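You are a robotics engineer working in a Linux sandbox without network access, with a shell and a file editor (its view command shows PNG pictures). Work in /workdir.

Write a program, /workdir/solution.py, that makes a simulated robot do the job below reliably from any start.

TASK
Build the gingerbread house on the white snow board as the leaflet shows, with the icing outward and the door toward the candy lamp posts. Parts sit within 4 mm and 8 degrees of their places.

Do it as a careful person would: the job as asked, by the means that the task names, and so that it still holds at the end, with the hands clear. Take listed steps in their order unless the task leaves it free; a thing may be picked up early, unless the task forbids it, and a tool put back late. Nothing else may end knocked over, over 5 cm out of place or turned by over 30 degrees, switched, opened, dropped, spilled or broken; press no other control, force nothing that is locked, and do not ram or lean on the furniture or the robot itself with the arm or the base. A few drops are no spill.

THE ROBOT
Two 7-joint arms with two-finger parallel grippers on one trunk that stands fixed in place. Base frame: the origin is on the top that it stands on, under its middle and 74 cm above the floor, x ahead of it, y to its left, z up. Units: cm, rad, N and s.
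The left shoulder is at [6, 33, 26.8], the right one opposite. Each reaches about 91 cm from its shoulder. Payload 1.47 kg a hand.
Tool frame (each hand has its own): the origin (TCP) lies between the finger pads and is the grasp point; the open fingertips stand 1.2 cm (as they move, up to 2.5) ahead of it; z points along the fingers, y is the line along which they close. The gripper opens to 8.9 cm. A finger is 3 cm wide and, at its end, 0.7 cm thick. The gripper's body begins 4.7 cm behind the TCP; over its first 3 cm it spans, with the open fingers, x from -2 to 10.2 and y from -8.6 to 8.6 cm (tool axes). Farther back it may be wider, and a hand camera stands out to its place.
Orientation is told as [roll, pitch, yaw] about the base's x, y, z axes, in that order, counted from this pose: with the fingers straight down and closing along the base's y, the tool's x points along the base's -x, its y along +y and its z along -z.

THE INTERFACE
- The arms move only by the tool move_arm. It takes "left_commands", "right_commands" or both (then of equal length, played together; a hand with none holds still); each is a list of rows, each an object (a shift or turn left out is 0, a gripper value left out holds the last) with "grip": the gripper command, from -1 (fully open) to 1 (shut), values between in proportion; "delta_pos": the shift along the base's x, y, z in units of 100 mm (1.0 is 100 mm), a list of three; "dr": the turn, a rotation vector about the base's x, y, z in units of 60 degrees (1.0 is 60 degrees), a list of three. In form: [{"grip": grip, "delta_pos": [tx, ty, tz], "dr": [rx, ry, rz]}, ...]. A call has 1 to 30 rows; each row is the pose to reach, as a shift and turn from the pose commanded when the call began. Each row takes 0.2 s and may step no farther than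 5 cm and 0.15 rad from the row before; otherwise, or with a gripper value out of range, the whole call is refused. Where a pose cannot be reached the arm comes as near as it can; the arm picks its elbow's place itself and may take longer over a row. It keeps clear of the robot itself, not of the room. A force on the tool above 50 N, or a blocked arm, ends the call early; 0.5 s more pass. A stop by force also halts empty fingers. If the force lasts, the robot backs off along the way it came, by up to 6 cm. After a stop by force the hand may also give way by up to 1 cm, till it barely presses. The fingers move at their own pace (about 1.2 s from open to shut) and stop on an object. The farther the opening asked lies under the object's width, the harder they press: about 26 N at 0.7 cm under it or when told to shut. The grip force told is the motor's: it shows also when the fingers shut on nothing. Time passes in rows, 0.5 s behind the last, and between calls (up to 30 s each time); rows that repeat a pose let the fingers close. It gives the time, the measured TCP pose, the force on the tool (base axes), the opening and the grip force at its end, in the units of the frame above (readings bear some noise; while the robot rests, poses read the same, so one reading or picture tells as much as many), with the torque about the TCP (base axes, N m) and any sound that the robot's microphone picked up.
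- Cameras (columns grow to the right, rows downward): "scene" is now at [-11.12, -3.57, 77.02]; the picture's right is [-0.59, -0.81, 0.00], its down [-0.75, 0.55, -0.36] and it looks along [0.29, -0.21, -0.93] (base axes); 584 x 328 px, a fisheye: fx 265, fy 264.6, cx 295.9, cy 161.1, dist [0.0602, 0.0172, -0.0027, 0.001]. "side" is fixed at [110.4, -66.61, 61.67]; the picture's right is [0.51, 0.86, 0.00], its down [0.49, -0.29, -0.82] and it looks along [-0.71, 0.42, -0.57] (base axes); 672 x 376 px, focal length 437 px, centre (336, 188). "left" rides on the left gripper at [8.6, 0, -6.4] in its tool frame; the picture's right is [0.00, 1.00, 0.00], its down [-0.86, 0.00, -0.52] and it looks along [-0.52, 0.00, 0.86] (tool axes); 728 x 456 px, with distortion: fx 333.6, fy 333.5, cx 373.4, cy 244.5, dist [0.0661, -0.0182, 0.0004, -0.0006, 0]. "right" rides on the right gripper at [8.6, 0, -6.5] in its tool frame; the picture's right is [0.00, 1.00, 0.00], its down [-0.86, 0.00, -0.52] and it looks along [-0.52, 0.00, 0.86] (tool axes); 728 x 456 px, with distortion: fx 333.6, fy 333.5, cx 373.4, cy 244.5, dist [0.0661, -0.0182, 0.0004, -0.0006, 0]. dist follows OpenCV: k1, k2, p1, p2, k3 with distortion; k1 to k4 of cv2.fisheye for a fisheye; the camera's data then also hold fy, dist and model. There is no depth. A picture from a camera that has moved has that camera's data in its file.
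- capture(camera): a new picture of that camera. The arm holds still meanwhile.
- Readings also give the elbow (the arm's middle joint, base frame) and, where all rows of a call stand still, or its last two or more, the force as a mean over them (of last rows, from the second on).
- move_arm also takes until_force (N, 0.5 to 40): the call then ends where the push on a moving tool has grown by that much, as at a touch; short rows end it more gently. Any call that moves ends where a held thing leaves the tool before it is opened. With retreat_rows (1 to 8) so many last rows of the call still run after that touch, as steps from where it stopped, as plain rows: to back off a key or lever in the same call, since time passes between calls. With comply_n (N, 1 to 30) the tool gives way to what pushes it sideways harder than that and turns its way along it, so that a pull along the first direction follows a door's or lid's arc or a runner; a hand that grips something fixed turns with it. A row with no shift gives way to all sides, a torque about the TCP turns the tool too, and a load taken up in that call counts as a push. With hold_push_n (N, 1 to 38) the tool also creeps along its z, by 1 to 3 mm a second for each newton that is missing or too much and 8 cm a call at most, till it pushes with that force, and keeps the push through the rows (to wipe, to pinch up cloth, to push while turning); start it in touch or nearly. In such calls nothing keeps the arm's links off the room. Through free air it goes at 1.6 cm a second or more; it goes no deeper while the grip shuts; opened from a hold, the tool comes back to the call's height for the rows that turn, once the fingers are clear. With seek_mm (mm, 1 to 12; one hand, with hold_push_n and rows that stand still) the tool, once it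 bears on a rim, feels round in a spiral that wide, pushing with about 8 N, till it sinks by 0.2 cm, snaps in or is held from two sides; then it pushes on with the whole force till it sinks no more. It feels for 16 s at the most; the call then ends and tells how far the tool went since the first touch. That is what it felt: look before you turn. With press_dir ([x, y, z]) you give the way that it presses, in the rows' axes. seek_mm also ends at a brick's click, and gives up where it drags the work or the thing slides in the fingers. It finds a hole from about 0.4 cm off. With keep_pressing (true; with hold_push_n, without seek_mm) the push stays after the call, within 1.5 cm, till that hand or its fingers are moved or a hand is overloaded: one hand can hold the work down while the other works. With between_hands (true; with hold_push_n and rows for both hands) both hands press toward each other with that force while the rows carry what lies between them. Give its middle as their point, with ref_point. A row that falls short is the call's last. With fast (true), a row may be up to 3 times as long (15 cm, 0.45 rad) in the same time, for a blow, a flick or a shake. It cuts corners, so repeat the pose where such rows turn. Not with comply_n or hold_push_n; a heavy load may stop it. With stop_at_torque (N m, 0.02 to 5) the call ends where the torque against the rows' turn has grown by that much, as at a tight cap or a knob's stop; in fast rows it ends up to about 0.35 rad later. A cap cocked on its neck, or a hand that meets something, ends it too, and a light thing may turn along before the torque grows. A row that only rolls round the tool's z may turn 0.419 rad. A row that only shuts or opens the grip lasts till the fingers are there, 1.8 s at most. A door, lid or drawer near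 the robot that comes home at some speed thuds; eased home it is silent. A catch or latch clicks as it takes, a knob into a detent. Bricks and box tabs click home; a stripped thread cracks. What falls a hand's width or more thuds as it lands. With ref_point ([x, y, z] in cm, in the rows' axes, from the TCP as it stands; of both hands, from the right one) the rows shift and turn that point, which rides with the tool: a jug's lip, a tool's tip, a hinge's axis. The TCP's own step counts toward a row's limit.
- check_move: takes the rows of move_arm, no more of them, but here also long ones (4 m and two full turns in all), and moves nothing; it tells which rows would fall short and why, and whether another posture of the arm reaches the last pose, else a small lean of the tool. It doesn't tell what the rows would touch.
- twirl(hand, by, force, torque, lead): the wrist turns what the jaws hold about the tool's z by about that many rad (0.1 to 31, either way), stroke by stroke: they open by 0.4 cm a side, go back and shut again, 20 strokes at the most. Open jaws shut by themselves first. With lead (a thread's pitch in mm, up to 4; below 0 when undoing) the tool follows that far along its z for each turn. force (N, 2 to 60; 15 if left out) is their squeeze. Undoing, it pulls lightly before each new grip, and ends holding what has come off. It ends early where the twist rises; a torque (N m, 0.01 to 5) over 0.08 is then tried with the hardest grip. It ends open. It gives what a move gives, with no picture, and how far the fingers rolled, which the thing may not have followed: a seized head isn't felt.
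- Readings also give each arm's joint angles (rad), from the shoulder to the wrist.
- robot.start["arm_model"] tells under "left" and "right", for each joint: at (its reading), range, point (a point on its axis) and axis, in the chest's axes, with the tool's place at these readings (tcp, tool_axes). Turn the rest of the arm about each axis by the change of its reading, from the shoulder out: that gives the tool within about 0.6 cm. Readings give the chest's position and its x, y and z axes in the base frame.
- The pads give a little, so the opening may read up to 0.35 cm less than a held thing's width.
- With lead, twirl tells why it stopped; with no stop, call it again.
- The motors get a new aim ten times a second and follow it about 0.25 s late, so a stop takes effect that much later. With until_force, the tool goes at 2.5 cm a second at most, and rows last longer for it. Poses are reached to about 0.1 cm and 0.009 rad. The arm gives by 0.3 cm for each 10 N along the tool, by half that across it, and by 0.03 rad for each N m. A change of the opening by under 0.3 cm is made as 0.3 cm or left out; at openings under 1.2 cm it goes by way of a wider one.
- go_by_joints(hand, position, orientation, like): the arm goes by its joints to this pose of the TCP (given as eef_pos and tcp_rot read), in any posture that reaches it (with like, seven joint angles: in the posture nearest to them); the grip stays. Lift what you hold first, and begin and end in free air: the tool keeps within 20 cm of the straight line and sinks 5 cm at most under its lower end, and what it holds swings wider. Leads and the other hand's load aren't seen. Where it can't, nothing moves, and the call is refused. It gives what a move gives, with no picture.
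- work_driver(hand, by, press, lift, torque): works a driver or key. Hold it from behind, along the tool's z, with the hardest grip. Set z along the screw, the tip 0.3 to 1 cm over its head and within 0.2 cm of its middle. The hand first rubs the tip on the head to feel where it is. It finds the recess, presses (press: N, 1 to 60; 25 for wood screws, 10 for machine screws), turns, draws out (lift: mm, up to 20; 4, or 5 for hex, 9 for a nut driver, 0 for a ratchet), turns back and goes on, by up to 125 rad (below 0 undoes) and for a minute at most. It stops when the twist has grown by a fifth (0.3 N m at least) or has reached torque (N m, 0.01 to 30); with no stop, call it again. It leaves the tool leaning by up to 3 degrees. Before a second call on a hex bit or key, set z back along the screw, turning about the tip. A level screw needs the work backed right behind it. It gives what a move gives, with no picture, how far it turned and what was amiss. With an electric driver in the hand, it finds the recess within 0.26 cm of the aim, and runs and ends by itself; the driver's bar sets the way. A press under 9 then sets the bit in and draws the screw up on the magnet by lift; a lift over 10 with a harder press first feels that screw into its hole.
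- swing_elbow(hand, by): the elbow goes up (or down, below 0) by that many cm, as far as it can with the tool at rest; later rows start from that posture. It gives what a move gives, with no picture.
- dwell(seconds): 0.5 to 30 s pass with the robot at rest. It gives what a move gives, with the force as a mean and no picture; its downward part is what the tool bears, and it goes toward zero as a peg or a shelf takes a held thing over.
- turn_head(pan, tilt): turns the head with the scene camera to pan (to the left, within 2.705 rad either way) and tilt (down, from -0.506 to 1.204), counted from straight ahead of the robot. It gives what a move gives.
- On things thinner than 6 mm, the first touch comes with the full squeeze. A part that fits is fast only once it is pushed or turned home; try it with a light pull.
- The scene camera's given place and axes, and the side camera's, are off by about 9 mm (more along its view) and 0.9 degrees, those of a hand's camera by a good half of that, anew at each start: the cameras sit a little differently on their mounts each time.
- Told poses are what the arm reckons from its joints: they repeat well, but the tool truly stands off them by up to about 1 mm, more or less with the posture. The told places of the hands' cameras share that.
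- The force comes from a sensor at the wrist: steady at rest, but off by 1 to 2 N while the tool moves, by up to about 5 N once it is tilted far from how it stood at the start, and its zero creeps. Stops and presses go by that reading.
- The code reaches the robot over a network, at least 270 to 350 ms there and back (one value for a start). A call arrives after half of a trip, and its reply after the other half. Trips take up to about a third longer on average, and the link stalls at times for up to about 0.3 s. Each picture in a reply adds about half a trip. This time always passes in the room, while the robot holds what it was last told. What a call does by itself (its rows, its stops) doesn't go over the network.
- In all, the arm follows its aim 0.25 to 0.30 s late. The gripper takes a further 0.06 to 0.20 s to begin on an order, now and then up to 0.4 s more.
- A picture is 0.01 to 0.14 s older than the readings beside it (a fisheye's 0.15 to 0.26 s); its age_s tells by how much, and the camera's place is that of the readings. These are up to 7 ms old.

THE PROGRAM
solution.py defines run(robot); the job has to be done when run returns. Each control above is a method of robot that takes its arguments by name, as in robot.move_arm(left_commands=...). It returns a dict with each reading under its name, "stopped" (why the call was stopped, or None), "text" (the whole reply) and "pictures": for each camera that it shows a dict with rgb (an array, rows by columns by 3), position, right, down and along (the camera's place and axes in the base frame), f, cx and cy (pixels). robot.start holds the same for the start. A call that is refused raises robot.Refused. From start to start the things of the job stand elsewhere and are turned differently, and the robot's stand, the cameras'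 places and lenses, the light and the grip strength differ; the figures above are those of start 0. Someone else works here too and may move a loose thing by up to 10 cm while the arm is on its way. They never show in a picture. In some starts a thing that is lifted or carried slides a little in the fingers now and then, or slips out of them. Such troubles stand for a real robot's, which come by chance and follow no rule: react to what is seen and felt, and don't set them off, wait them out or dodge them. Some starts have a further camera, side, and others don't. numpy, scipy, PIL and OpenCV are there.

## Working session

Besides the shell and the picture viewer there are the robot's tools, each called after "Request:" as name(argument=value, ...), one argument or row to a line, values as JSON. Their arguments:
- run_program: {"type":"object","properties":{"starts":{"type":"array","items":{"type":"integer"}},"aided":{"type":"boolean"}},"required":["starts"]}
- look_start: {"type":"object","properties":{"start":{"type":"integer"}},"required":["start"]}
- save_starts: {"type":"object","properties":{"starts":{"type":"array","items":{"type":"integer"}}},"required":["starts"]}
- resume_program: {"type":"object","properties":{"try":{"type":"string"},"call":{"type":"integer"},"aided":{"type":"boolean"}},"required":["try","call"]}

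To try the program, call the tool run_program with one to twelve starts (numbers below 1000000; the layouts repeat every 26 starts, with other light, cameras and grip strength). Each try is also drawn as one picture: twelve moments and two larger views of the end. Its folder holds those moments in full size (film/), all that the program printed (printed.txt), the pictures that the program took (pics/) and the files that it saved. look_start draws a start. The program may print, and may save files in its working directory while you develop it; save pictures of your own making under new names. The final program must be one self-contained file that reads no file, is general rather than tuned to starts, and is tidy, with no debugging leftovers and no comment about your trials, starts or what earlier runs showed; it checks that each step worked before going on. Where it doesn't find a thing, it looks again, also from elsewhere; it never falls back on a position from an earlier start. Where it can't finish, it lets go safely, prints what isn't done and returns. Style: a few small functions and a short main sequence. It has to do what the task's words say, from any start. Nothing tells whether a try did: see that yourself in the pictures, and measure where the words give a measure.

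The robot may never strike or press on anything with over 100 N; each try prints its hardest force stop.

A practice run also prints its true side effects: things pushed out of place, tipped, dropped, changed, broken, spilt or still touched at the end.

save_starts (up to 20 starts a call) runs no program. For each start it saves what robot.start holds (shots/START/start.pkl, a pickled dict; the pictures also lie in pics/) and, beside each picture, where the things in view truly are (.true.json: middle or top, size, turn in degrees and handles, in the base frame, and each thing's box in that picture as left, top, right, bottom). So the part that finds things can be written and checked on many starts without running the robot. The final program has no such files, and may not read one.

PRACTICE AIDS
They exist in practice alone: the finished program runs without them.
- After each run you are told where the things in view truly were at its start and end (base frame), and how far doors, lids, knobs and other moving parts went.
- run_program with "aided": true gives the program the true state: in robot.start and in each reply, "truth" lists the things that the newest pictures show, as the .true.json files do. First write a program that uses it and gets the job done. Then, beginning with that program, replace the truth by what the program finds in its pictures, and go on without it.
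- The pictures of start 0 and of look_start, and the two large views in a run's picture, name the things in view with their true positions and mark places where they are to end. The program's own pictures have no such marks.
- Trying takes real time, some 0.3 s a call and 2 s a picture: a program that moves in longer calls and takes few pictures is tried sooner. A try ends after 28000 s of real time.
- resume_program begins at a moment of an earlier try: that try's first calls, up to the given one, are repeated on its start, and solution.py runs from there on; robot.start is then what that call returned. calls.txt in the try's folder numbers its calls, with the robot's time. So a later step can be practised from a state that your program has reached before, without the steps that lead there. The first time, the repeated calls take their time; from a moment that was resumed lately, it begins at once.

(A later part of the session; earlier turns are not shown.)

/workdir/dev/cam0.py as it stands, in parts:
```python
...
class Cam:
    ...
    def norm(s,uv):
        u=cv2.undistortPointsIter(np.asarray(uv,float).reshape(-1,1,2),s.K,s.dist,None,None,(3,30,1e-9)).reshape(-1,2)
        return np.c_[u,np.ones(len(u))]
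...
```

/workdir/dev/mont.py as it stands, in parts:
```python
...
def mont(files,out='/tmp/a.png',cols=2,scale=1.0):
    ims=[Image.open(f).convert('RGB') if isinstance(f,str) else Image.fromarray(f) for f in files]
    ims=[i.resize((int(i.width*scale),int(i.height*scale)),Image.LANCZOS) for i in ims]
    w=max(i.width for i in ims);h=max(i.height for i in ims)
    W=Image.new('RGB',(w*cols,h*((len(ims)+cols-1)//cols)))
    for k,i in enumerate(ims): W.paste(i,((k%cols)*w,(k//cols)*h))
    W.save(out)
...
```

View /tmp/a.png

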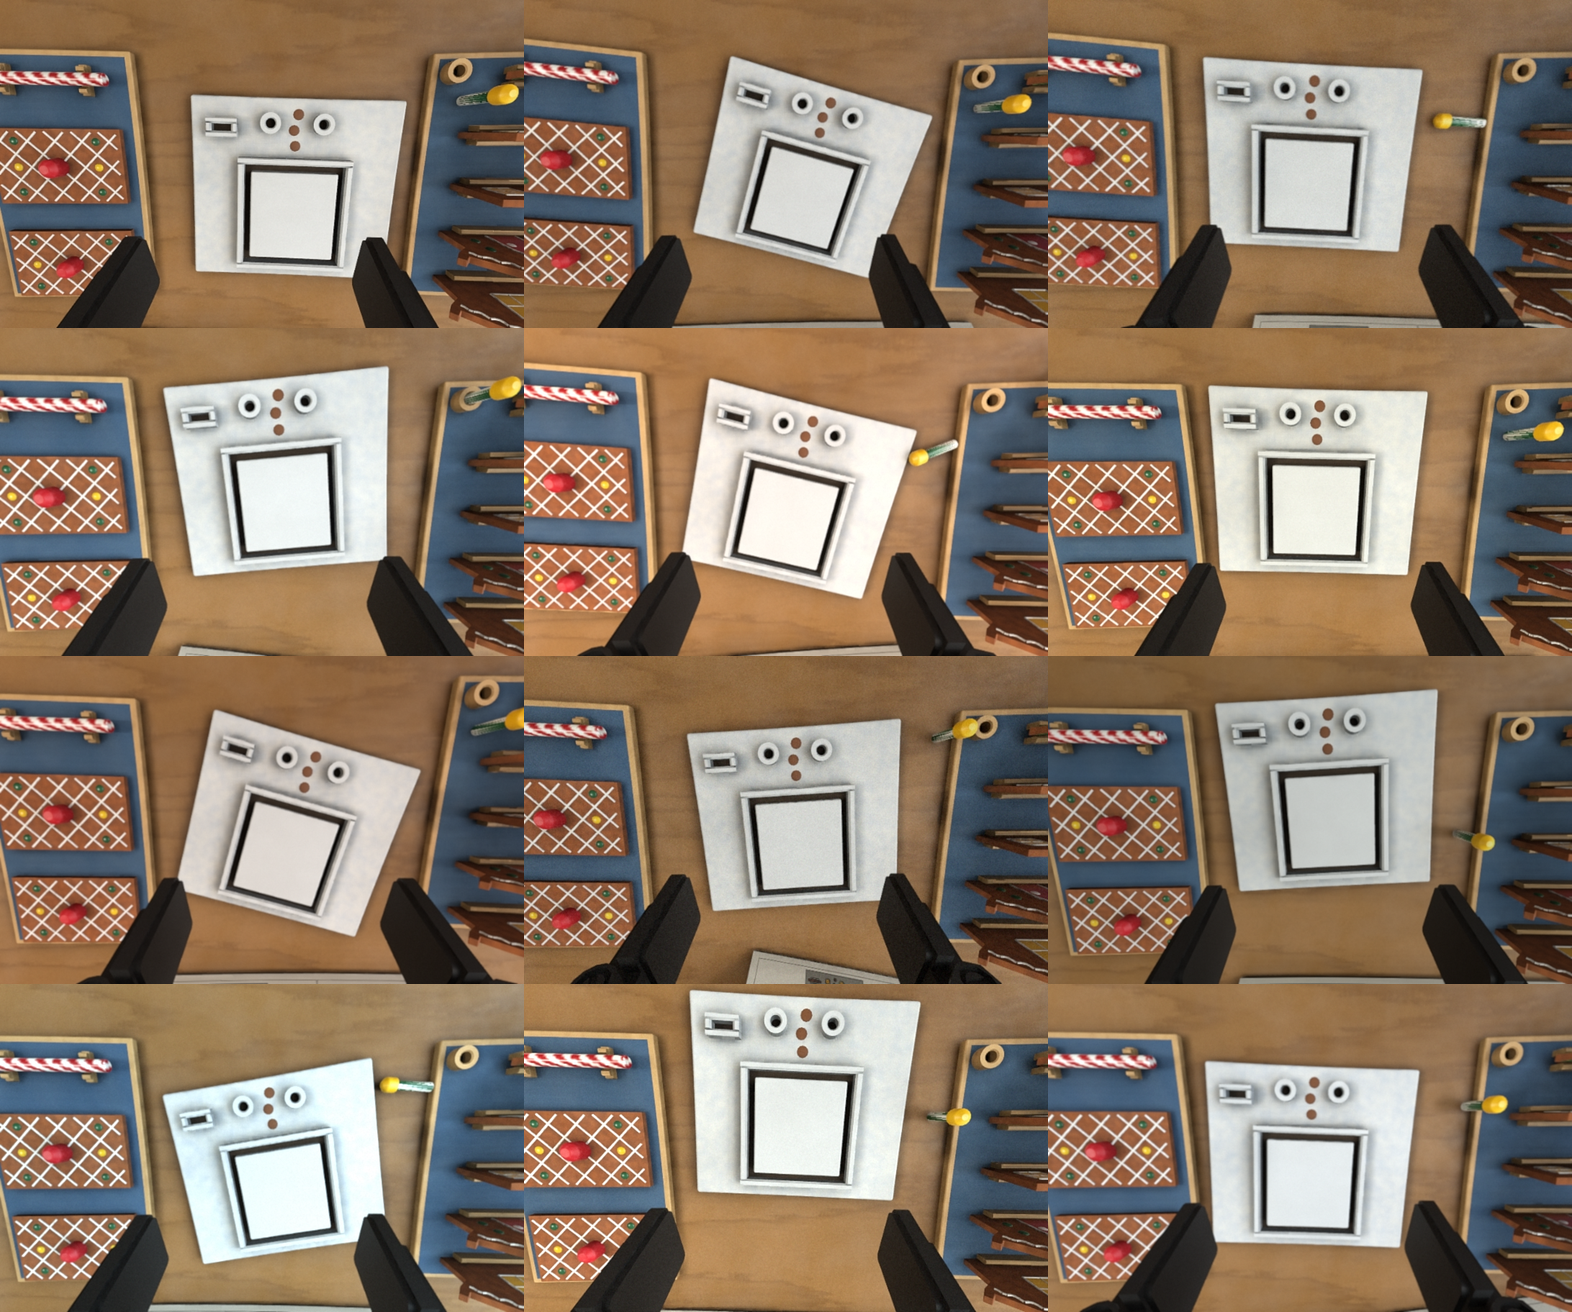

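```bash
cd /workdir; ls; ls dev; cat dev/base0.py; cat dev/exp3.py
```

```text
dev
pics
runs
shots
solution.py
start0
an3.py
ba.py
base0.py
cam0.py
corr0.npy
exp1.py
exp2.py
exp3.py
kin.py
mont.py
rect.py
import numpy as np, pickle
from scipy.spatial.transform import Rotation as Rot
R0=np.diag([-1.,1,-1])
D=np.radians
def rpy(r,p,y): return Rot.from_euler('xyz',[r,p,y]).as_matrix()@R0
class Arm:
    def __init__(s,robot,hand,state):
        s.robot=robot; s.hand=hand; s.st=state
        start=robot.start
        m=start['arm_model'][hand]; c=np.array(start['chest position'])
        s.at=np.array(m['at']); s.rng=np.array(m['range']); s.pt=np.array(m['point'])+c
        s.ax=np.array(m['axis']); s.ax/=np.linalg.norm(s.ax,axis=1)[:,None]
        s.tcp=np.array(m['tcp'])+c; s.R=np.array(m['tool_axes']).T
    def fk(s,q):
        R=np.eye(3); t=np.zeros(3); P=[];A=[]
        for i in range(7):
            p=R@s.pt[i]+t; a=R@s.ax[i]; P.append(p);A.append(a)
            Q=Rot.from_rotvec(a*(q[i]-s.at[i])).as_matrix()
            R=Q@R; t=Q@(t-p)+p
        return R@s.tcp+t,R@s.R,np.array(P),np.array(A)
    def get(s,k): return s.st['r'][s.hand+'_'+k]
    def pose(s): return np.array(s.get('eef_pos')),rpy(*s.get('tcp_rot'))
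    def rows(s,p,R,step=3.,rstep=.12,grip=None,rv=None):
        p0,Q=s.pose(); d=np.array(p)-p0
        if rv is None: rv=Rot.from_matrix(R@Q.T).as_rotvec()
        n=int(max(1,np.ceil(np.linalg.norm(d)/step),np.ceil(np.linalg.norm(rv)/rstep)))
        rows=[{'delta_pos':list(d*k/n/10),'dr':list(rv*k/n/D(60))} for k in range(1,n+1)]
        if grip is not None:
            for r in rows: r['grip']=grip
        return rows
    def go(s,p,R,**k):
        kw={a:k.pop(a) for a in ('until_force',) if a in k}
        while True:
            rows=s.rows(p,R,**k)
            r=s.robot.move_arm(**{s.hand+'_commands':rows[:30]},**kw); s.st['r']=r
            if len(rows)<=30 or r['stopped']: break
        pp,Q=s.pose()
        print(s.hand,'go',np.round(p,2),'err',np.round(pp-p,2),np.round(Rot.from_matrix(Q@R.T).as_rotvec(),3),r['stopped'],s.get('joint angles'),s.get('contact_force'),r['t'])
        return r
    def joints(s,p,R,like=None):
        e=Rot.from_matrix(R@R0).as_euler('xyz')
        kw={} if like is None else {'like':[float(v) for v in like]}
        try: r=s.robot.go_by_joints(hand=s.hand,position=[float(v) for v in p],orientation=[float(v) for v in e],**kw)
        except s.robot.Refused as ex:
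            print('refused',ex); return None
        s.st['r']=r
        pp,Q=s.pose()
        print(s.hand,'joints',np.round(p,2),'err',np.round(pp-p,2),np.round(Rot.from_matrix(Q@R.T).as_rotvec(),3),r['stopped'],s.get('joint angles'),r['t'])
        return r
LOG=[]
def cap(robot,cam,tag=''):
    r=robot.capture(camera=cam); r=dict(r); r['tag']=tag; LOG.append(r); return r
def save(): pickle.dump(LOG,open('log.pkl','wb'))
def camview(target,dist,yaw,pitch):
    # tool pose whose camera looks at target from dist; pitch: extra tilt toward the camera's forward direction
    R=rpy(0,-D(pitch),D(yaw)); al=R@np.array([-.52,0,.854])
    c=np.array(target)-al*dist
    return c-R@np.array([8.6,0,-6.5]),R
def T(p,R): M=np.eye(4); M[:3,:3]=R; M[:3,3]=p; return M
def Rz(d): return Rot.from_euler('z',d,degrees=True).as_matrix()
def Ry(d): return Rot.from_euler('y',d,degrees=True).as_matrix()
def g(w): return float(np.clip(1-2*w/8.9,-1,1))
def run(robot):
    st={'r':robot.start}
    L=Arm(robot,'left',st); A=Arm(robot,'right',st)
    def truth(tag):
        r=cap(robot,'side',tag); return r['truth']
    def find(tr,n): return sorted([t for t in tr if n in t['name']],key=lambda t:-t['centre'][1])
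    def show(tr,n):
        print('   TRUE',[(t['name'][-8:],t['centre'],t['yaw'],t['tilt']) for t in tr if n in t['name']])
    def grip(w):
        r=robot.move_arm(right_commands=[{'grip':g(w)}]); st['r']=r; print('grip',w,r['right_grip_width'],r['right_finger_force'],r['right_contact_force'],r['stopped'])
    def fine(p,R):
        for i in range(1):
            A.go(p,R); pp,Q=A.pose()
            if np.linalg.norm(pp-p)<.03 and np.linalg.norm(Rot.from_matrix(Q@R.T).as_rotvec())<.003: break
    def turn(p,R):
        p0,Q=A.pose(); q7=A.get('joint angles')[6]
        rv=Rot.from_matrix(R@Q.T).as_rotvec()
        if abs(rv[2])>1.2:
            y0=np.arctan2(-Q[1,0],-Q[0,0]); y1=np.arctan2(-R[1,0],-R[0,0]); daz=np.arctan2(p[1]+33,p[0]-6)-np.arctan2(p0[1]+33,p0[0]-6)
            d=min([y1-y0+k*2*np.pi for k in (-1,0,1)],key=lambda d:abs(q7+daz-d))
            A.go((p0+p)/2,Rot.from_rotvec([0,0,d/2]).as_matrix()@Q)
        A.go(p,R)
    p,R=L.pose(); L.go([p[0],p[1],40],R); L.go([30,30,42],R)
    p,R=A.pose(); A.go([p[0],p[1],35],R)
    A.joints([45,-25,32],rpy(0,0,D(90)),[.2,0,0,1.8,0,1.2,1.77])
    for yaw,pt,d in ((90,-20,28),(170,-5,26),(260,-10,26)):
        A.go(*camview([50,-19,1],d,yaw,pt)); cap(robot,'right','board')
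    up=np.array([0,0,1.])
    for name,h,dy,pyaw,pitch,loc in (('window gable',10,180,360,0,(0,7.9)),('door gable',10,0,180,0,(0,-2.9)),('side wall',6.3,90,180,10,(5.15,2.5)),('side wall',6.3,-90,180,15,(-5.15,2.5))):
        tr=truth('pre '+name); t=[t for t in find(tr,name) if t['centre'][0]<34][0]
        R=rpy(0,-D(pitch),D(pyaw+t['yaw'])); p=np.array([*t['centre'][:2],1+h])
        turn(np.array([*p[:2],22]),R); grip(2.4); cap(robot,'right','hover '+name)
        tr=truth('hover '+name); t=[t for t in find(tr,name) if t['centre'][0]<34][0]; show(tr,'')
        R=rpy(0,-D(pitch),D(pyaw+t['yaw'])); p=np.array([*t['centre'][:2],1+h])
        fine(p+up*5,R); A.go(p,R,until_force=6); grip(0.2); cap(robot,'right','grasp '+name)
        O=T([*t['centre'][:2],1],Rz(t['yaw'])); G=np.linalg.inv(O)@T(*A.pose())
        A.go(p+up*(12.5),R); cap(robot,'right','lift '+name); tr=truth('lift'); show(tr,name)
        b=find(tr,'snow')[0]; B=T([*b['centre'][:2],1.2],Rz(b['yaw'])); P=B@T([*loc,0],Rz(dy))@G
        turn(P[:3,3]+up*12.5,P[:3,:3]); cap(robot,'right','carried '+name)
        tr=truth('carried'); show(tr,name); show(tr,'snow')
        b=find(tr,'snow')[0]; B=T([*b['centre'][:2],1.2],Rz(b['yaw'])); P=B@T([*loc,0],Rz(dy))@G
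        p,R=P[:3,3],P[:3,:3]; print('goal',(B@T([*loc,0],Rz(dy)))[:3,3])
        if 'side' in name: fine(p+up*7,R); cap(robot,'right','high '+name)
        A.go(p+up*2,R,until_force=4,step=.5); fine(p+up*2,R); cap(robot,'right','above '+name)
        A.go(p-up*.1,R,until_force=4,step=.15); cap(robot,'right','in '+name); show(truth('in'),name)
        grip(2.0); pp,Q=A.pose(); A.go(pp+up*10,Q); cap(robot,'right','done '+name); show(truth('done'),name)
    for side in (1,-1):
        tr=truth('pre roof'); t=[t for t in find(tr,'gingerbread roof') if t['centre'][2]<4][-1]
        R=rpy(0,D(15),D(180+t['yaw']-90)); p=np.array([*t['centre'][:2],1.7+.45])-R[:,2]*2.45
        turn(np.array([p[0]-6,p[1],22]),R); grip(4); A.go(p+[-2,0,8],R); cap(robot,'right','hover roof')
        tr=truth('pre roof'); t=[t for t in find(tr,'gingerbread roof') if t['centre'][2]<4][-1]; show(tr,'')
        R=rpy(0,D(15),D(180+t['yaw']-90)); p=np.array([*t['centre'][:2],1.7+.55])-R[:,2]*2.45
        A.go(p+up*3,R); A.go(p,R,until_force=5,step=.5); grip(1.45); cap(robot,'right','grasp roof')
        O=T([*t['centre'][:2],1],Rz(t['yaw'])); G=np.linalg.inv(O)@T(*A.pose())
        A.go(p+[-1,0,4],R); A.go([p[0]-6,p[1],22],R); cap(robot,'right','lift roof'); tr=truth('lift'); show(tr,'d roof')
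        b=find(tr,'snow')[0]; B=T([*b['centre'][:2],1.2],Rz(b['yaw']))
        S=B@T([0,2.5,11],Ry(40*side))@T([4.35*side,0,0],np.eye(3)); P=S@T([0,0,0],Rz(0))@G
        p,R=P[:3,3],P[:3,:3]; n=S[:3,2]
        turn(p+n*1+up*6,R); cap(robot,'right','carried roof'); show(truth('carried'),'d roof')
        fine(p+n*2,R); cap(robot,'right','above roof')
        A.go(p-n*.4,R,until_force=3,step=.15); cap(robot,'right','in roof'); show(truth('in'),'d roof'); print('goal',S[:3,3]+n*1.25)
        grip(4); pp,Q=A.pose(); A.go(pp-Q[:,2]*2.5,Q); A.go(pp-Q[:,2]*2.5+[-2,0,3],Q); cap(robot,'right','done roof'); show(truth('done'),'d roof')
        A.go([50,-20,28],rpy(0,0,D(90)))
    tr=truth('pre stick'); t=find(tr,'stick')[0]
    R=rpy(0,D(0),D(180+t['yaw']-90)); p=np.array([*t['centre'][:2],1.5])-R[:,2]*2.45
    turn(np.array([p[0]-3,p[1],22]),R); grip(3); A.go(p+up*8,R); cap(robot,'right','hover stick')
    tr=truth('pre stick'); t=find(tr,'stick')[0]; show(tr,'')
    R=rpy(0,D(0),D(180+t['yaw']-90)); p=np.array([*t['centre'][:2],1.9])-R[:,2]*2.45
    A.go(p+up*3,R); A.go(p,R,until_force=5,step=.5); grip(0.7); cap(robot,'right','grasp stick')
    O=T(t['centre'],Rz(t['yaw'])); G=np.linalg.inv(O)@T(*A.pose())
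    A.go([p[0],p[1],10],R);A.go([p[0]-4,p[1],22],R); cap(robot,'right','lift stick'); tr=truth('lift'); show(tr,'stick')
    b=find(tr,'snow')[0]; B=T([*b['centre'][:2],1.2],Rz(b['yaw'])); P=B@T([0,2.5,11.6],np.eye(3))@G
    p,R=P[:3,3],P[:3,:3]; turn(p+up*6,R); fine(p+up*2,R); cap(robot,'right','above stick')
    A.go(p-up*.4,R,until_force=2,step=.15); cap(robot,'right','in stick'); show(truth('in'),'stick')
    grip(2.5); pp,Q=A.pose(); A.go(pp+up*8,Q); cap(robot,'right','done stick'); show(truth('done'),'')
    A.go(*camview([50,-19,6],24,90,25)); cap(robot,'right','house')
    A.go(*camview([50,-19,6],26,170,5)); cap(robot,'right','house')
    A.go(*camview([50,-19,6],26,250,0)); cap(robot,'right','house')
_run=run
def run(robot):
    import sys
    o=sys.stdout; sys.stdout=open('out.txt','w')
    try: _run(robot)
    except Exception as e:
        import traceback; traceback.print_exc()
    sys.stdout.close(); sys.stdout=o
    for r in LOG: r['pictures']={k:v for k,v in r['pictures'].items() if k!='side'}
    save()
```

```bash
cd /workdir; cat dev/kin.py; cat dev/cam0.py; cat dev/mont.py; cat dev/ba.py; cat /tmp/sum.py
```

```text
import numpy as np, pickle
from scipy.spatial.transform import Rotation as Rot
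R0=np.diag([-1.,1,-1])
def rpy(r,p,y): return Rot.from_euler('xyz',[r,p,y]).as_matrix()@R0
class Arm:
    def __init__(s,start,hand):
        m=start['arm_model'][hand]; c=np.array(start['chest position'])
        s.at=np.array(m['at']); s.rng=np.array(m['range']); s.pt=np.array(m['point'])+c
        s.ax=np.array(m['axis']); s.ax/=np.linalg.norm(s.ax,axis=1)[:,None]
        s.tcp=np.array(m['tcp'])+c; s.R=np.array(m['tool_axes']).T
    def fk(s,q):
        R=np.eye(3); t=np.zeros(3); P=[];A=[]
        for i in range(7):
            p=R@s.pt[i]+t; a=R@s.ax[i]; P.append(p);A.append(a)
            Q=Rot.from_rotvec(a*(q[i]-s.at[i])).as_matrix()
            R=Q@R; t=Q@(t-p)+p
        return R@s.tcp+t,R@s.R,np.array(P),np.array(A)
    def ik(s,p,R,q0,n=200):
        q=np.array(q0,float); q0=q.copy()
        for i in range(n):
            x,Q,P,A=s.fk(q)
            e=np.r_[(p-x)/30,Rot.from_matrix(R@Q.T).as_rotvec()]
            J=np.vstack([np.cross(A,x-P).T/30,A.T])
            Jp=J.T@np.linalg.inv(J@J.T+1e-4*np.eye(6))
            dq=Jp@e
            if i<n-40: dq+=(np.eye(7)-Jp@J)@(np.array([0,0,-q[2],0,-q[4]*.0,0,0]))*.2
            dq*=min(1,.2/np.abs(dq).max()) if np.abs(dq).max()>0 else 1
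            q=np.clip(q+dq,s.rng[:,0]+.02,s.rng[:,1]-.02)
        return q,np.linalg.norm(e[:3])*30,np.linalg.norm(e[3:])
if __name__=='__main__':
    np.set_printoptions(precision=2,suppress=True)
    st=pickle.load(open('../shots/0/start.pkl','rb'))
    a=Arm(st,'right'); l=Arm(st,'left')
    print(a.fk(np.zeros(7))); print(l.fk(np.zeros(7)))
    for p in [(23.5,-6.8,11),(23.5,-29.2,7),(23.5,-29.2,20),(30,-30,5),(17,-30,7),(12,-22,6),(50,-18,12),(72.5,-29,4),(76,-10,4),(72.5,-8.6,4),(72.5,-8.6,12)]:
        az=np.arctan2(p[1]+33,p[0]-6)
        q,e,r=a.ik(np.array(p),rpy(0,0,np.pi),[az,0,0,1.2,0,1.2,az]); print(p,q,round(e,2),round(r,3))
import numpy as np, pickle, cv2
from scipy.spatial.transform import Rotation as Rot
np.set_printoptions(precision=3,suppress=True,linewidth=160)
class Cam:
    def __init__(s,p,corr=np.zeros(6)):
        s.rgb=p['rgb']; s.K=np.array([[p['f'],0,p['cx']],[0,p.get('fy',p['f']),p['cy']],[0,0,1]]); s.dist=np.array(p.get('dist',np.zeros(5)),float)
        R=np.array([p['right'],p['down'],p['along']]).T; u,_,v=np.linalg.svd(R); s.R0=u@v; s.c0=np.array(p['position'],float); s.set(corr)
    def set(s,corr):
        s.R=s.R0@Rot.from_rotvec(corr[3:6]).as_matrix(); s.c=s.c0+s.R0@corr[:3]
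    def proj(s,X):
        P=(np.asarray(X,float)-s.c)@s.R; x=P[...,0]/P[...,2]; y=P[...,1]/P[...,2]; k1,k2,p1,p2,k3=s.dist
        r=x*x+y*y; g=1+k1*r+k2*r*r
        return np.stack([s.K[0,0]*(x*g+2*p1*x*y+p2*(r+2*x*x))+s.K[0,2],s.K[1,1]*(y*g+p1*(r+2*y*y)+2*p2*x*y)+s.K[1,2]],-1)
    def norm(s,uv):
        u=cv2.undistortPointsIter(np.asarray(uv,float).reshape(-1,1,2),s.K,s.dist,None,None,(3,30,1e-9)).reshape(-1,2)
        return np.c_[u,np.ones(len(u))]
    def ray(s,uv):
        d=s.norm(uv)@s.R.T; return d/np.linalg.norm(d,axis=1)[:,None]
    def plane(s,uv,z):
        d=s.ray(uv); return s.c+d*((z-s.c[2])/d[:,2])[:,None]
import sys
from PIL import Image
def mont(files,out='/tmp/a.png',cols=2,scale=1.0):
    ims=[Image.open(f).convert('RGB') if isinstance(f,str) else Image.fromarray(f) for f in files]
    ims=[i.resize((int(i.width*scale),int(i.height*scale)),Image.LANCZOS) for i in ims]
    w=max(i.width for i in ims);h=max(i.height for i in ims)
    W=Image.new('RGB',(w*cols,h*((len(ims)+cols-1)//cols)))
    for k,i in enumerate(ims): W.paste(i,((k%cols)*w,(k//cols)*h))
    W.save(out)
if __name__=='__main__':
    mont(sys.argv[4:],sys.argv[1],int(sys.argv[2]),float(sys.argv[3]))
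from cam0 import *
from scipy.optimize import least_squares
L=[r for r in pickle.load(open('../runs/004_start0/log.pkl','rb')) if 'right' in r['pictures']]
print(len(L),L[7]['truth'][0])
C=[Cam(r['pictures']['right']) for r in L]
sift=cv2.SIFT_create(contrastThreshold=.02,enable_precise_upscale=True)
F=[]
for c in C:
    m=np.full(c.rgb.shape[:2],255,np.uint8); m[300:,60:250]=0; m[300:,480:660]=0
    k,d=sift.detectAndCompute(cv2.cvtColor(c.rgb,cv2.COLOR_RGB2GRAY),m); F.append((c.norm([p.pt for p in k]),d))
M=[]
def epi(i,j,a,b):
    da=a@C[i].R.T; db=b@C[j].R.T; t=C[j].c-C[i].c; t/=np.linalg.norm(t)
    na=np.cross(t,da); nb=np.cross(t,db)
    return 333*np.sum(na*db,1)/np.sqrt((na**2).sum(1)+(nb**2).sum(1))
for i in range(len(C)):
    for j in range(i):
        mm=[(a.queryIdx,a.trainIdx) for a,b in cv2.BFMatcher().knnMatch(F[i][1],F[j][1],k=2) if a.distance<.7*b.distance]
        if len(mm)<8: continue
        mm=np.array(mm); a=F[i][0][mm[:,0]]; b=F[j][0][mm[:,1]]; ok=abs(epi(i,j,a,b))<12
        if ok.sum()>=8: M.append((i,j,a[ok],b[ok]))
print(len(M),sum(len(m[2]) for m in M))
def res(x,ind=False):
    for k,c in enumerate(C): c.set(x[:6]+(x[6+6*k:12+6*k] if ind else 0))
    r=np.concatenate([epi(*m) for m in M])
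    if ind: r=np.r_[r,(x[6:].reshape(-1,6)/[.03,.03,.03,.001,.001,.001]).ravel()*.3]
    return r
x=np.zeros(6); print(np.median(abs(res(x))))
for fs in (3,1,.4): x=least_squares(res,x,loss='cauchy',f_scale=fs,x_scale=[1,1,1,.03,.03,.03]).x; print(x,np.median(abs(res(x))))
x=np.r_[x,np.zeros(6*len(C))]
x=least_squares(res,x,args=(True,),loss='cauchy',f_scale=.4,x_scale=[1,1,1,.03,.03,.03]*(len(C)+1)).x
print(x.reshape(-1,6)*[1,1,1,57.3,57.3,57.3],np.median(abs(res(x,True))))
np.save('corr0.npy',x[:6])
import json,glob,pickle
for s in range(26):
    th={}
    for f in glob.glob(f'shots/{s}/pics/*.true.json'):
        for t in json.load(open(f))['things']:
            th[(t['name'],tuple(t['centre']))]=t
    d=pickle.load(open(f'shots/{s}/start.pkl','rb'))
    print('---',s,list(d['pictures']),d['left_eef_pos'],d['right_eef_pos'],d['head pan, tilt'],d['chest position'])
    for k in sorted(th):
        t=th[k]; print('   ',t['name'].replace('gingerbread ',''),t['centre'],t['size'],t['yaw'],t['tilt'])
```

View /workdir/start0/pics/000_side.png

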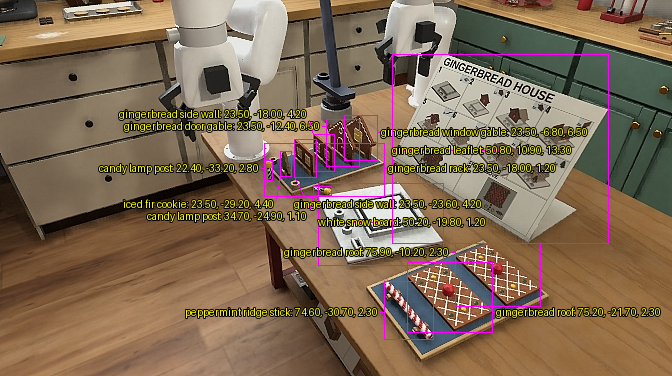

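```bash
cd /workdir; python3 - <<'E'
import pickle,sys
sys.path.insert(0,'dev')
from mont import mont
L=pickle.load(open('runs/007_start100/log.pkl','rb'))
P=[(r['tag'],r['pictures']['right']['rgb']) for r in L if 'right' in r['pictures']]
print([(i,t) for i,(t,_) in enumerate(P)])
mont([P[i][1] for i in (0,1,2,3,4,6)],'/tmp/a.png',2)
print(L[0]['pictures']['right'].keys())
print(L[0]['truth'])
E
```

```text
[(0, 'board'), (1, 'board'), (2, 'board'), (3, 'hover window gable'), (4, 'grasp window gable'), (5, 'lift window gable'), (6, 'carried window gable'), (7, 'above window gable'), (8, 'in window gable'), (9, 'done window gable'), (10, 'hover door gable'), (11, 'grasp door gable'), (12, 'lift door gable'), (13, 'carried door gable'), (14, 'above door gable'), (15, 'in door gable'), (16, 'done door gable'), (17, 'hover side wall'), (18, 'grasp side wall'), (19, 'lift side wall'), (20, 'carried side wall'), (21, 'high side wall'), (22, 'above side wall'), (23, 'in side wall'), (24, 'done side wall'), (25, 'hover side wall'), (26, 'grasp side wall'), (27, 'lift side wall'), (28, 'carried side wall'), (29, 'high side wall'), (30, 'above side wall'), (31, 'in side wall'), (32, 'done side wall'), (33, 'hover roof'), (34, 'grasp roof'), (35, 'lift roof'), (36, 'carried roof'), (37, 'above roof'), (38, 'in roof'), (39, 'done roof'), (40, 'hover roof'), (41, 'grasp roof'), (42, 'lift roof'), (43, 'carried roof'), (44, 'above roof'), (45, 'in roof'), (46, 'done roof'), (47, 'hover stick'), (48, 'grasp stick'), (49, 'lift stick'), (50, 'above stick'), (51, 'in stick'), (52, 'done stick'), (53, 'house'), (54, 'house'), (55, 'house')]
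dict_keys(['position', 'right', 'down', 'along', 'f', 'cx', 'cy', 'fy', 'dist', 'model', 'age_s', 'rgb'])
[{'name': 'white snow board', 'centre': [46.9, -17.3, 1.2], 'size': [23.0, 21.0, 2.4], 'yaw': -2.0, 'tilt': 0, 'foot_top_z': [0.0, 2.4]}, {'name': 'gingerbread window gable', 'centre': [24.6, -7.1, 6.5], 'size': [15.5, 0.7, 11.0], 'yaw': 0.0, 'tilt': 0, 'foot_top_z': [1.0, 12.0]}, {'name': 'gingerbread door gable', 'centre': [24.6, -12.7, 6.5], 'size': [15.5, 0.7, 11.0], 'yaw': 0.0, 'tilt': 0, 'foot_top_z': [1.0, 12.0]}, {'name': 'gingerbread side wall', 'centre': [24.6, -18.3, 4.2], 'size': [10.0, 0.7, 6.3], 'yaw': 0.0, 'tilt': 0, 'foot_top_z': [1.0, 7.3]}, {'name': 'gingerbread side wall', 'centre': [24.6, -23.9, 4.2], 'size': [10.0, 0.7, 6.3], 'yaw': 0.0, 'tilt': 0, 'foot_top_z': [1.0, 7.3]}, {'name': 'gingerbread roof', 'centre': [72.5, -8.6, 2.3], 'size': [8.3, 13.6, 2.5], 'yaw': 90.0, 'tilt': 0, 'foot_top_z': [1.0, 3.5]}, {'name': 'gingerbread roof', 'centre': [72.5, -20.2, 2.3], 'size': [8.3, 13.6, 2.5], 'yaw': 90.0, 'tilt': 0, 'foot_top_z': [1.0, 3.5]}, {'name': 'peppermint ridge stick', 'centre': [72.5, -29.2, 2.3], 'size': [1.2, 1.2, 13.0], 'yaw': 90.0, 'tilt': 90, 'foot_top_z': [1.6, 3.0]}, {'name': 'candy lamp post', 'centre': [13.7, -18.1, 2.8], 'size': [1.6, 1.6, 5.5], 'yaw': -96.0, 'tilt': 0, 'foot_top_z': [0.0, 5.5]}, {'name': 'candy lamp post', 'centre': [29.8, -27.4, 3.8], 'size': [1.6, 1.6, 5.5], 'yaw': -36.0, 'tilt': 0, 'foot_top_z': [1.0, 6.5]}, {'name': 'iced fir cookie', 'centre': [24.6, -29.5, 4.4], 'size': [5.2, 0.7, 6.8], 'yaw': 0.0, 'tilt': 0, 'foot_top_z': [1.0, 7.8]}, {'name': 'roof board', 'centre': [72.5, -18.0, 1.1], 'size': [17.0, 28.5, 2.1], 'yaw': 0.0, 'tilt': 0, 'foot_top_z': [0.0, 2.1]}, {'name': 'gingerbread rack', 'centre': [24.6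, -18.3, 1.2], 'size': [17.0, 27.5, 2.4], 'yaw': 0.0, 'tilt': 0, 'foot_top_z': [0.0, 2.4]}, {'name': 'gingerbread leaflet', 'centre': [50.7, 12.0, 13.3], 'size': [42.0, 19.3, 26.5], 'yaw': -3.0, 'tilt': 0, 'foot_top_z': [0.0, 26.5]}]
```

View /tmp/a.png

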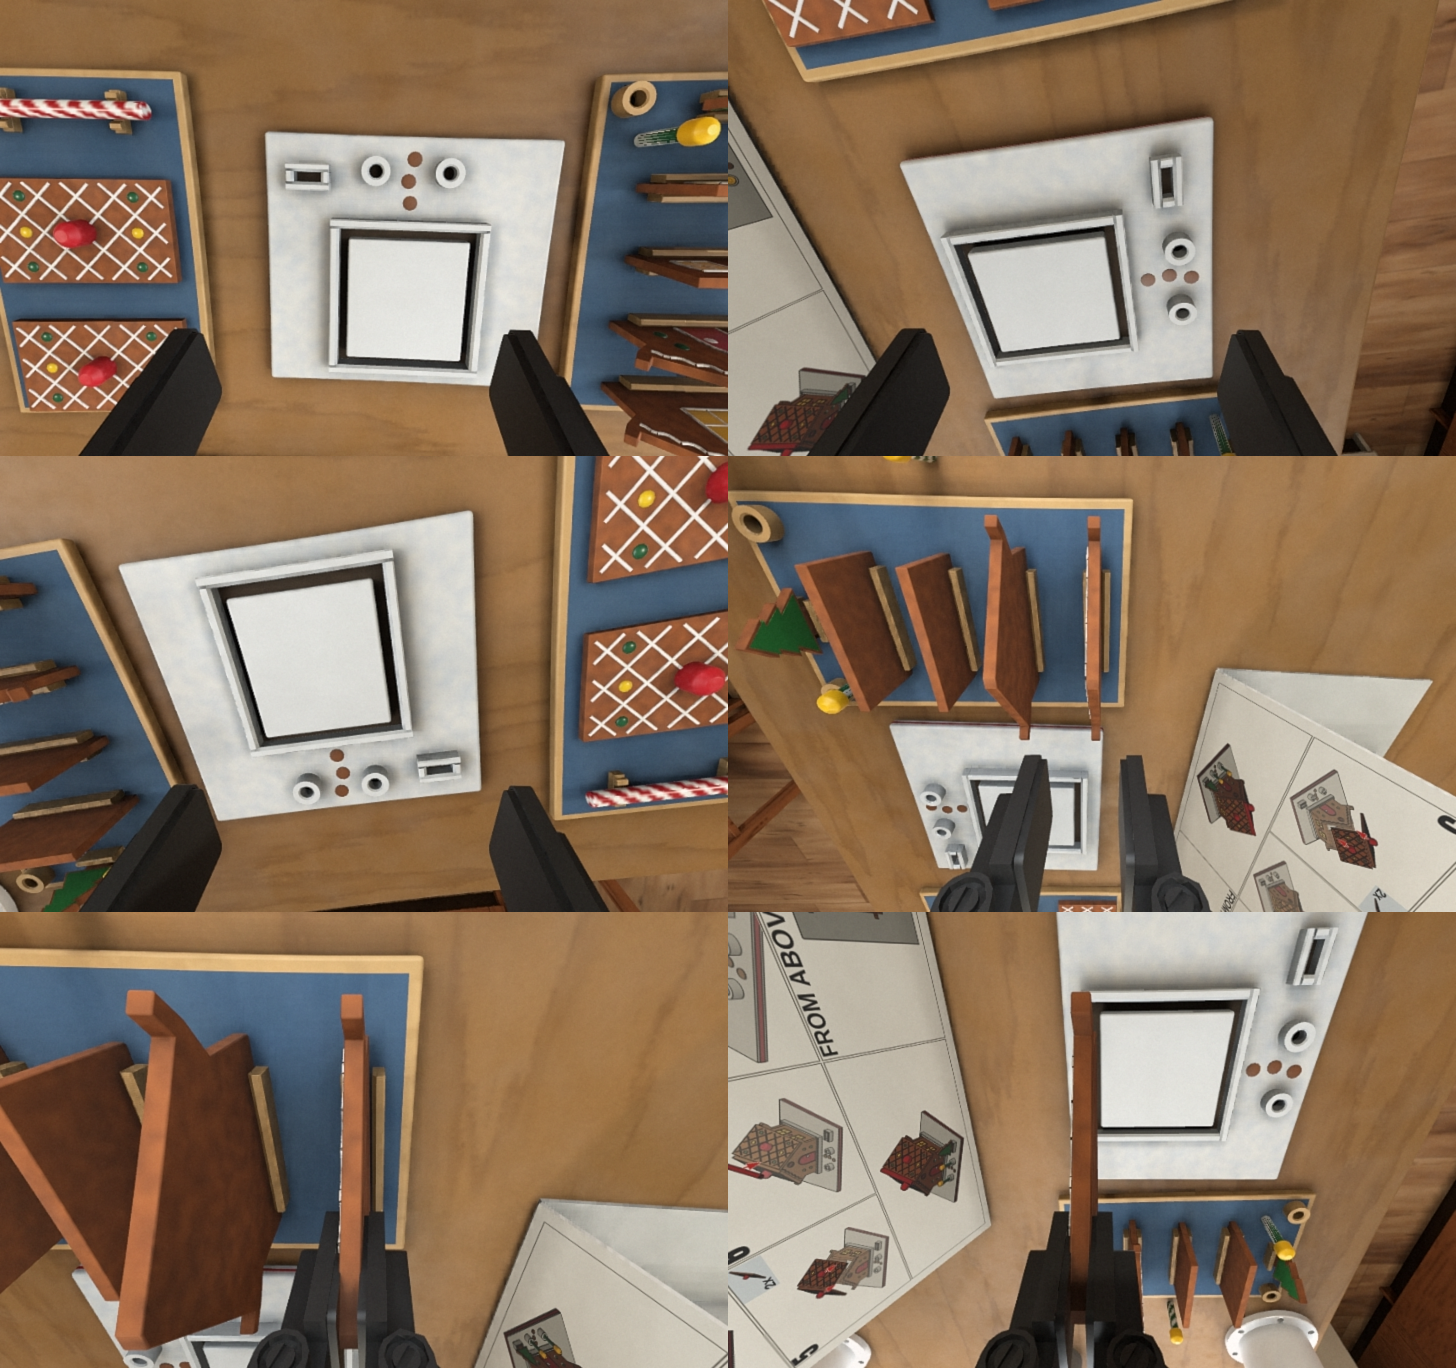

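```bash
cd /workdir; python3 - <<'E'
import pickle,sys,numpy as np
for s in range(100,112):
    L=pickle.load(open(f'runs/007_start{s}/log.pkl','rb'))
    last={}
    for r in L:
        for t in r['truth']:
            n=t['name']
            if any(k in n for k in ('board','rack','leaflet','fir','lamp')):
                key=n; c=np.array(t['centre'])
                seen=last.setdefault(key,[])
                if not any(np.linalg.norm(c-x)<.3 for x in seen):
                    if len(seen)>=(2 if 'lamp' in n else 1): print(s,r['tag'],n,t['centre'],t['yaw'],t['tilt'],'was',seen)
                    seen.append(c)
E
python3 /tmp/sum.py | grep -E "^---|lamp" | cut -c1-70 | awk '/^---/{printf "\n%s ",$2;next}{sub(/candy lamp post/,"");sub(/\[1.6, 1.6, 5.5\]/,"");printf "%s |",$0}'
```

```text
0      [22.4, -33.2, 2.8]  -145.0 0 |     [34.7, -24.9, 1.1]  130.0 77 |
1      [11.4, -24.1, 2.8]  49.0 0 |     [29.6, -26.6, 3.8]  14.0 0 |
2      [12.8, -20.9, 2.8]  74.0 0 |     [29.8, -29.4, 3.8]  -179.0 0 |
3      [11.7, -11.9, 2.8]  -170.0 0 |     [33.7, -29.2, 2.8]  74.0 0 |
4      [12.7, -12.9, 2.8]  167.0 0 |     [34.0, -18.8, 2.8]  -48.0 0 |
5      [10.4, -14.8, 2.8]  92.0 0 |     [34.8, -27.3, 0.7]  66.0 86 |
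6      [15.4, -17.1, 3.8]  -86.0 0 |     [34.0, -24.0, 2.8]  -142.0 0 |
7      [20.5, -26.3, 3.8]  -19.0 0 |     [32.7, -24.8, 2.8]  -23.0 0 |
8      [17.6, -31.3, 3.8]  -10.0 0 |     [29.5, -26.3, 3.8]  -106.0 0 |
9      [11.5, -21.8, 2.8]  123.0 0 |     [30.1, -29.8, 3.8]  0.0 0 |
10      [17.7, -15.2, 3.8]  -60.0 0 |     [34.7, -26.8, 1.2]  83.0 75 |
11      [8.4, -23.0, 2.8]  -124.0 0 |     [30.1, -29.8, 3.8]  0.0 0 |
12      [14.0, -24.7, 2.8]  30.0 0 |     [33.2, -24.2, 2.8]  159.0 0 |
13      [15.7, -21.5, 3.8]  -105.0 0 |     [34.7, -18.2, 1.4]  119.0 68 |
14      [15.8, -18.1, 3.8]  155.0 0 |     [31.9, -26.1, 3.8]  -175.0 0 |
15      [12.2, -23.9, 0.7]  -88.0 86 |     [34.8, -23.0, 0.7]  -97.0 86 |
16      [14.1, -20.2, 2.8]  -137.0 0 |     [31.7, -24.5, 3.8]  -127.0 0 |
17      [17.4, -20.8, 3.8]  -100.0 0 |     [34.0, -19.1, 2.8]  -148.0 0 |
18      [19.7, -33.3, 2.8]  72.0 0 |     [31.5, -23.4, 3.8]  117.0 0 |
19      [17.4, -20.9, 3.8]  114.0 0 |     [28.5, -21.9, 3.8]  145.0 0 |
20      [15.7, -17.9, 3.8]  -73.0 0 |     [33.4, -21.4, 2.8]  175.0 0 |
21      [21.7, -33.1, 2.8]  126.0 0 |     [32.2, -19.0, 3.8]  72.0 0 |
22      [13.7, -18.1, 2.8]  -96.0 0 |     [29.8, -27.4, 3.8]  -36.0 0 |
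23      [11.0, -24.2, 2.8]  -53.0 0 |     [29.3, -26.8, 3.8]  -14.0 0 |
24      [12.0, -18.3, 2.8]  75.0 0 |     [34.8, -25.0, 0.7]  88.0 86 |
25      [14.0, -15.5, 2.8]  -122.0 0 |     [30.1, -29.8, 3.8]  0.0 0 |
```

```bash
cd /workdir; python3 - <<'E'
import pickle,sys,cv2,numpy as np
sys.path.insert(0,'dev')
from mont import mont
L=pickle.load(open('runs/007_start100/log.pkl','rb'))
P=[r['pictures']['right']['rgb'] for r in L if 'right' in r['pictures']]
mont([P[i] for i in (7,9,21,23,34,37,50,53)],'/tmp/a.png',2)
E
```

```text
(no output)
```

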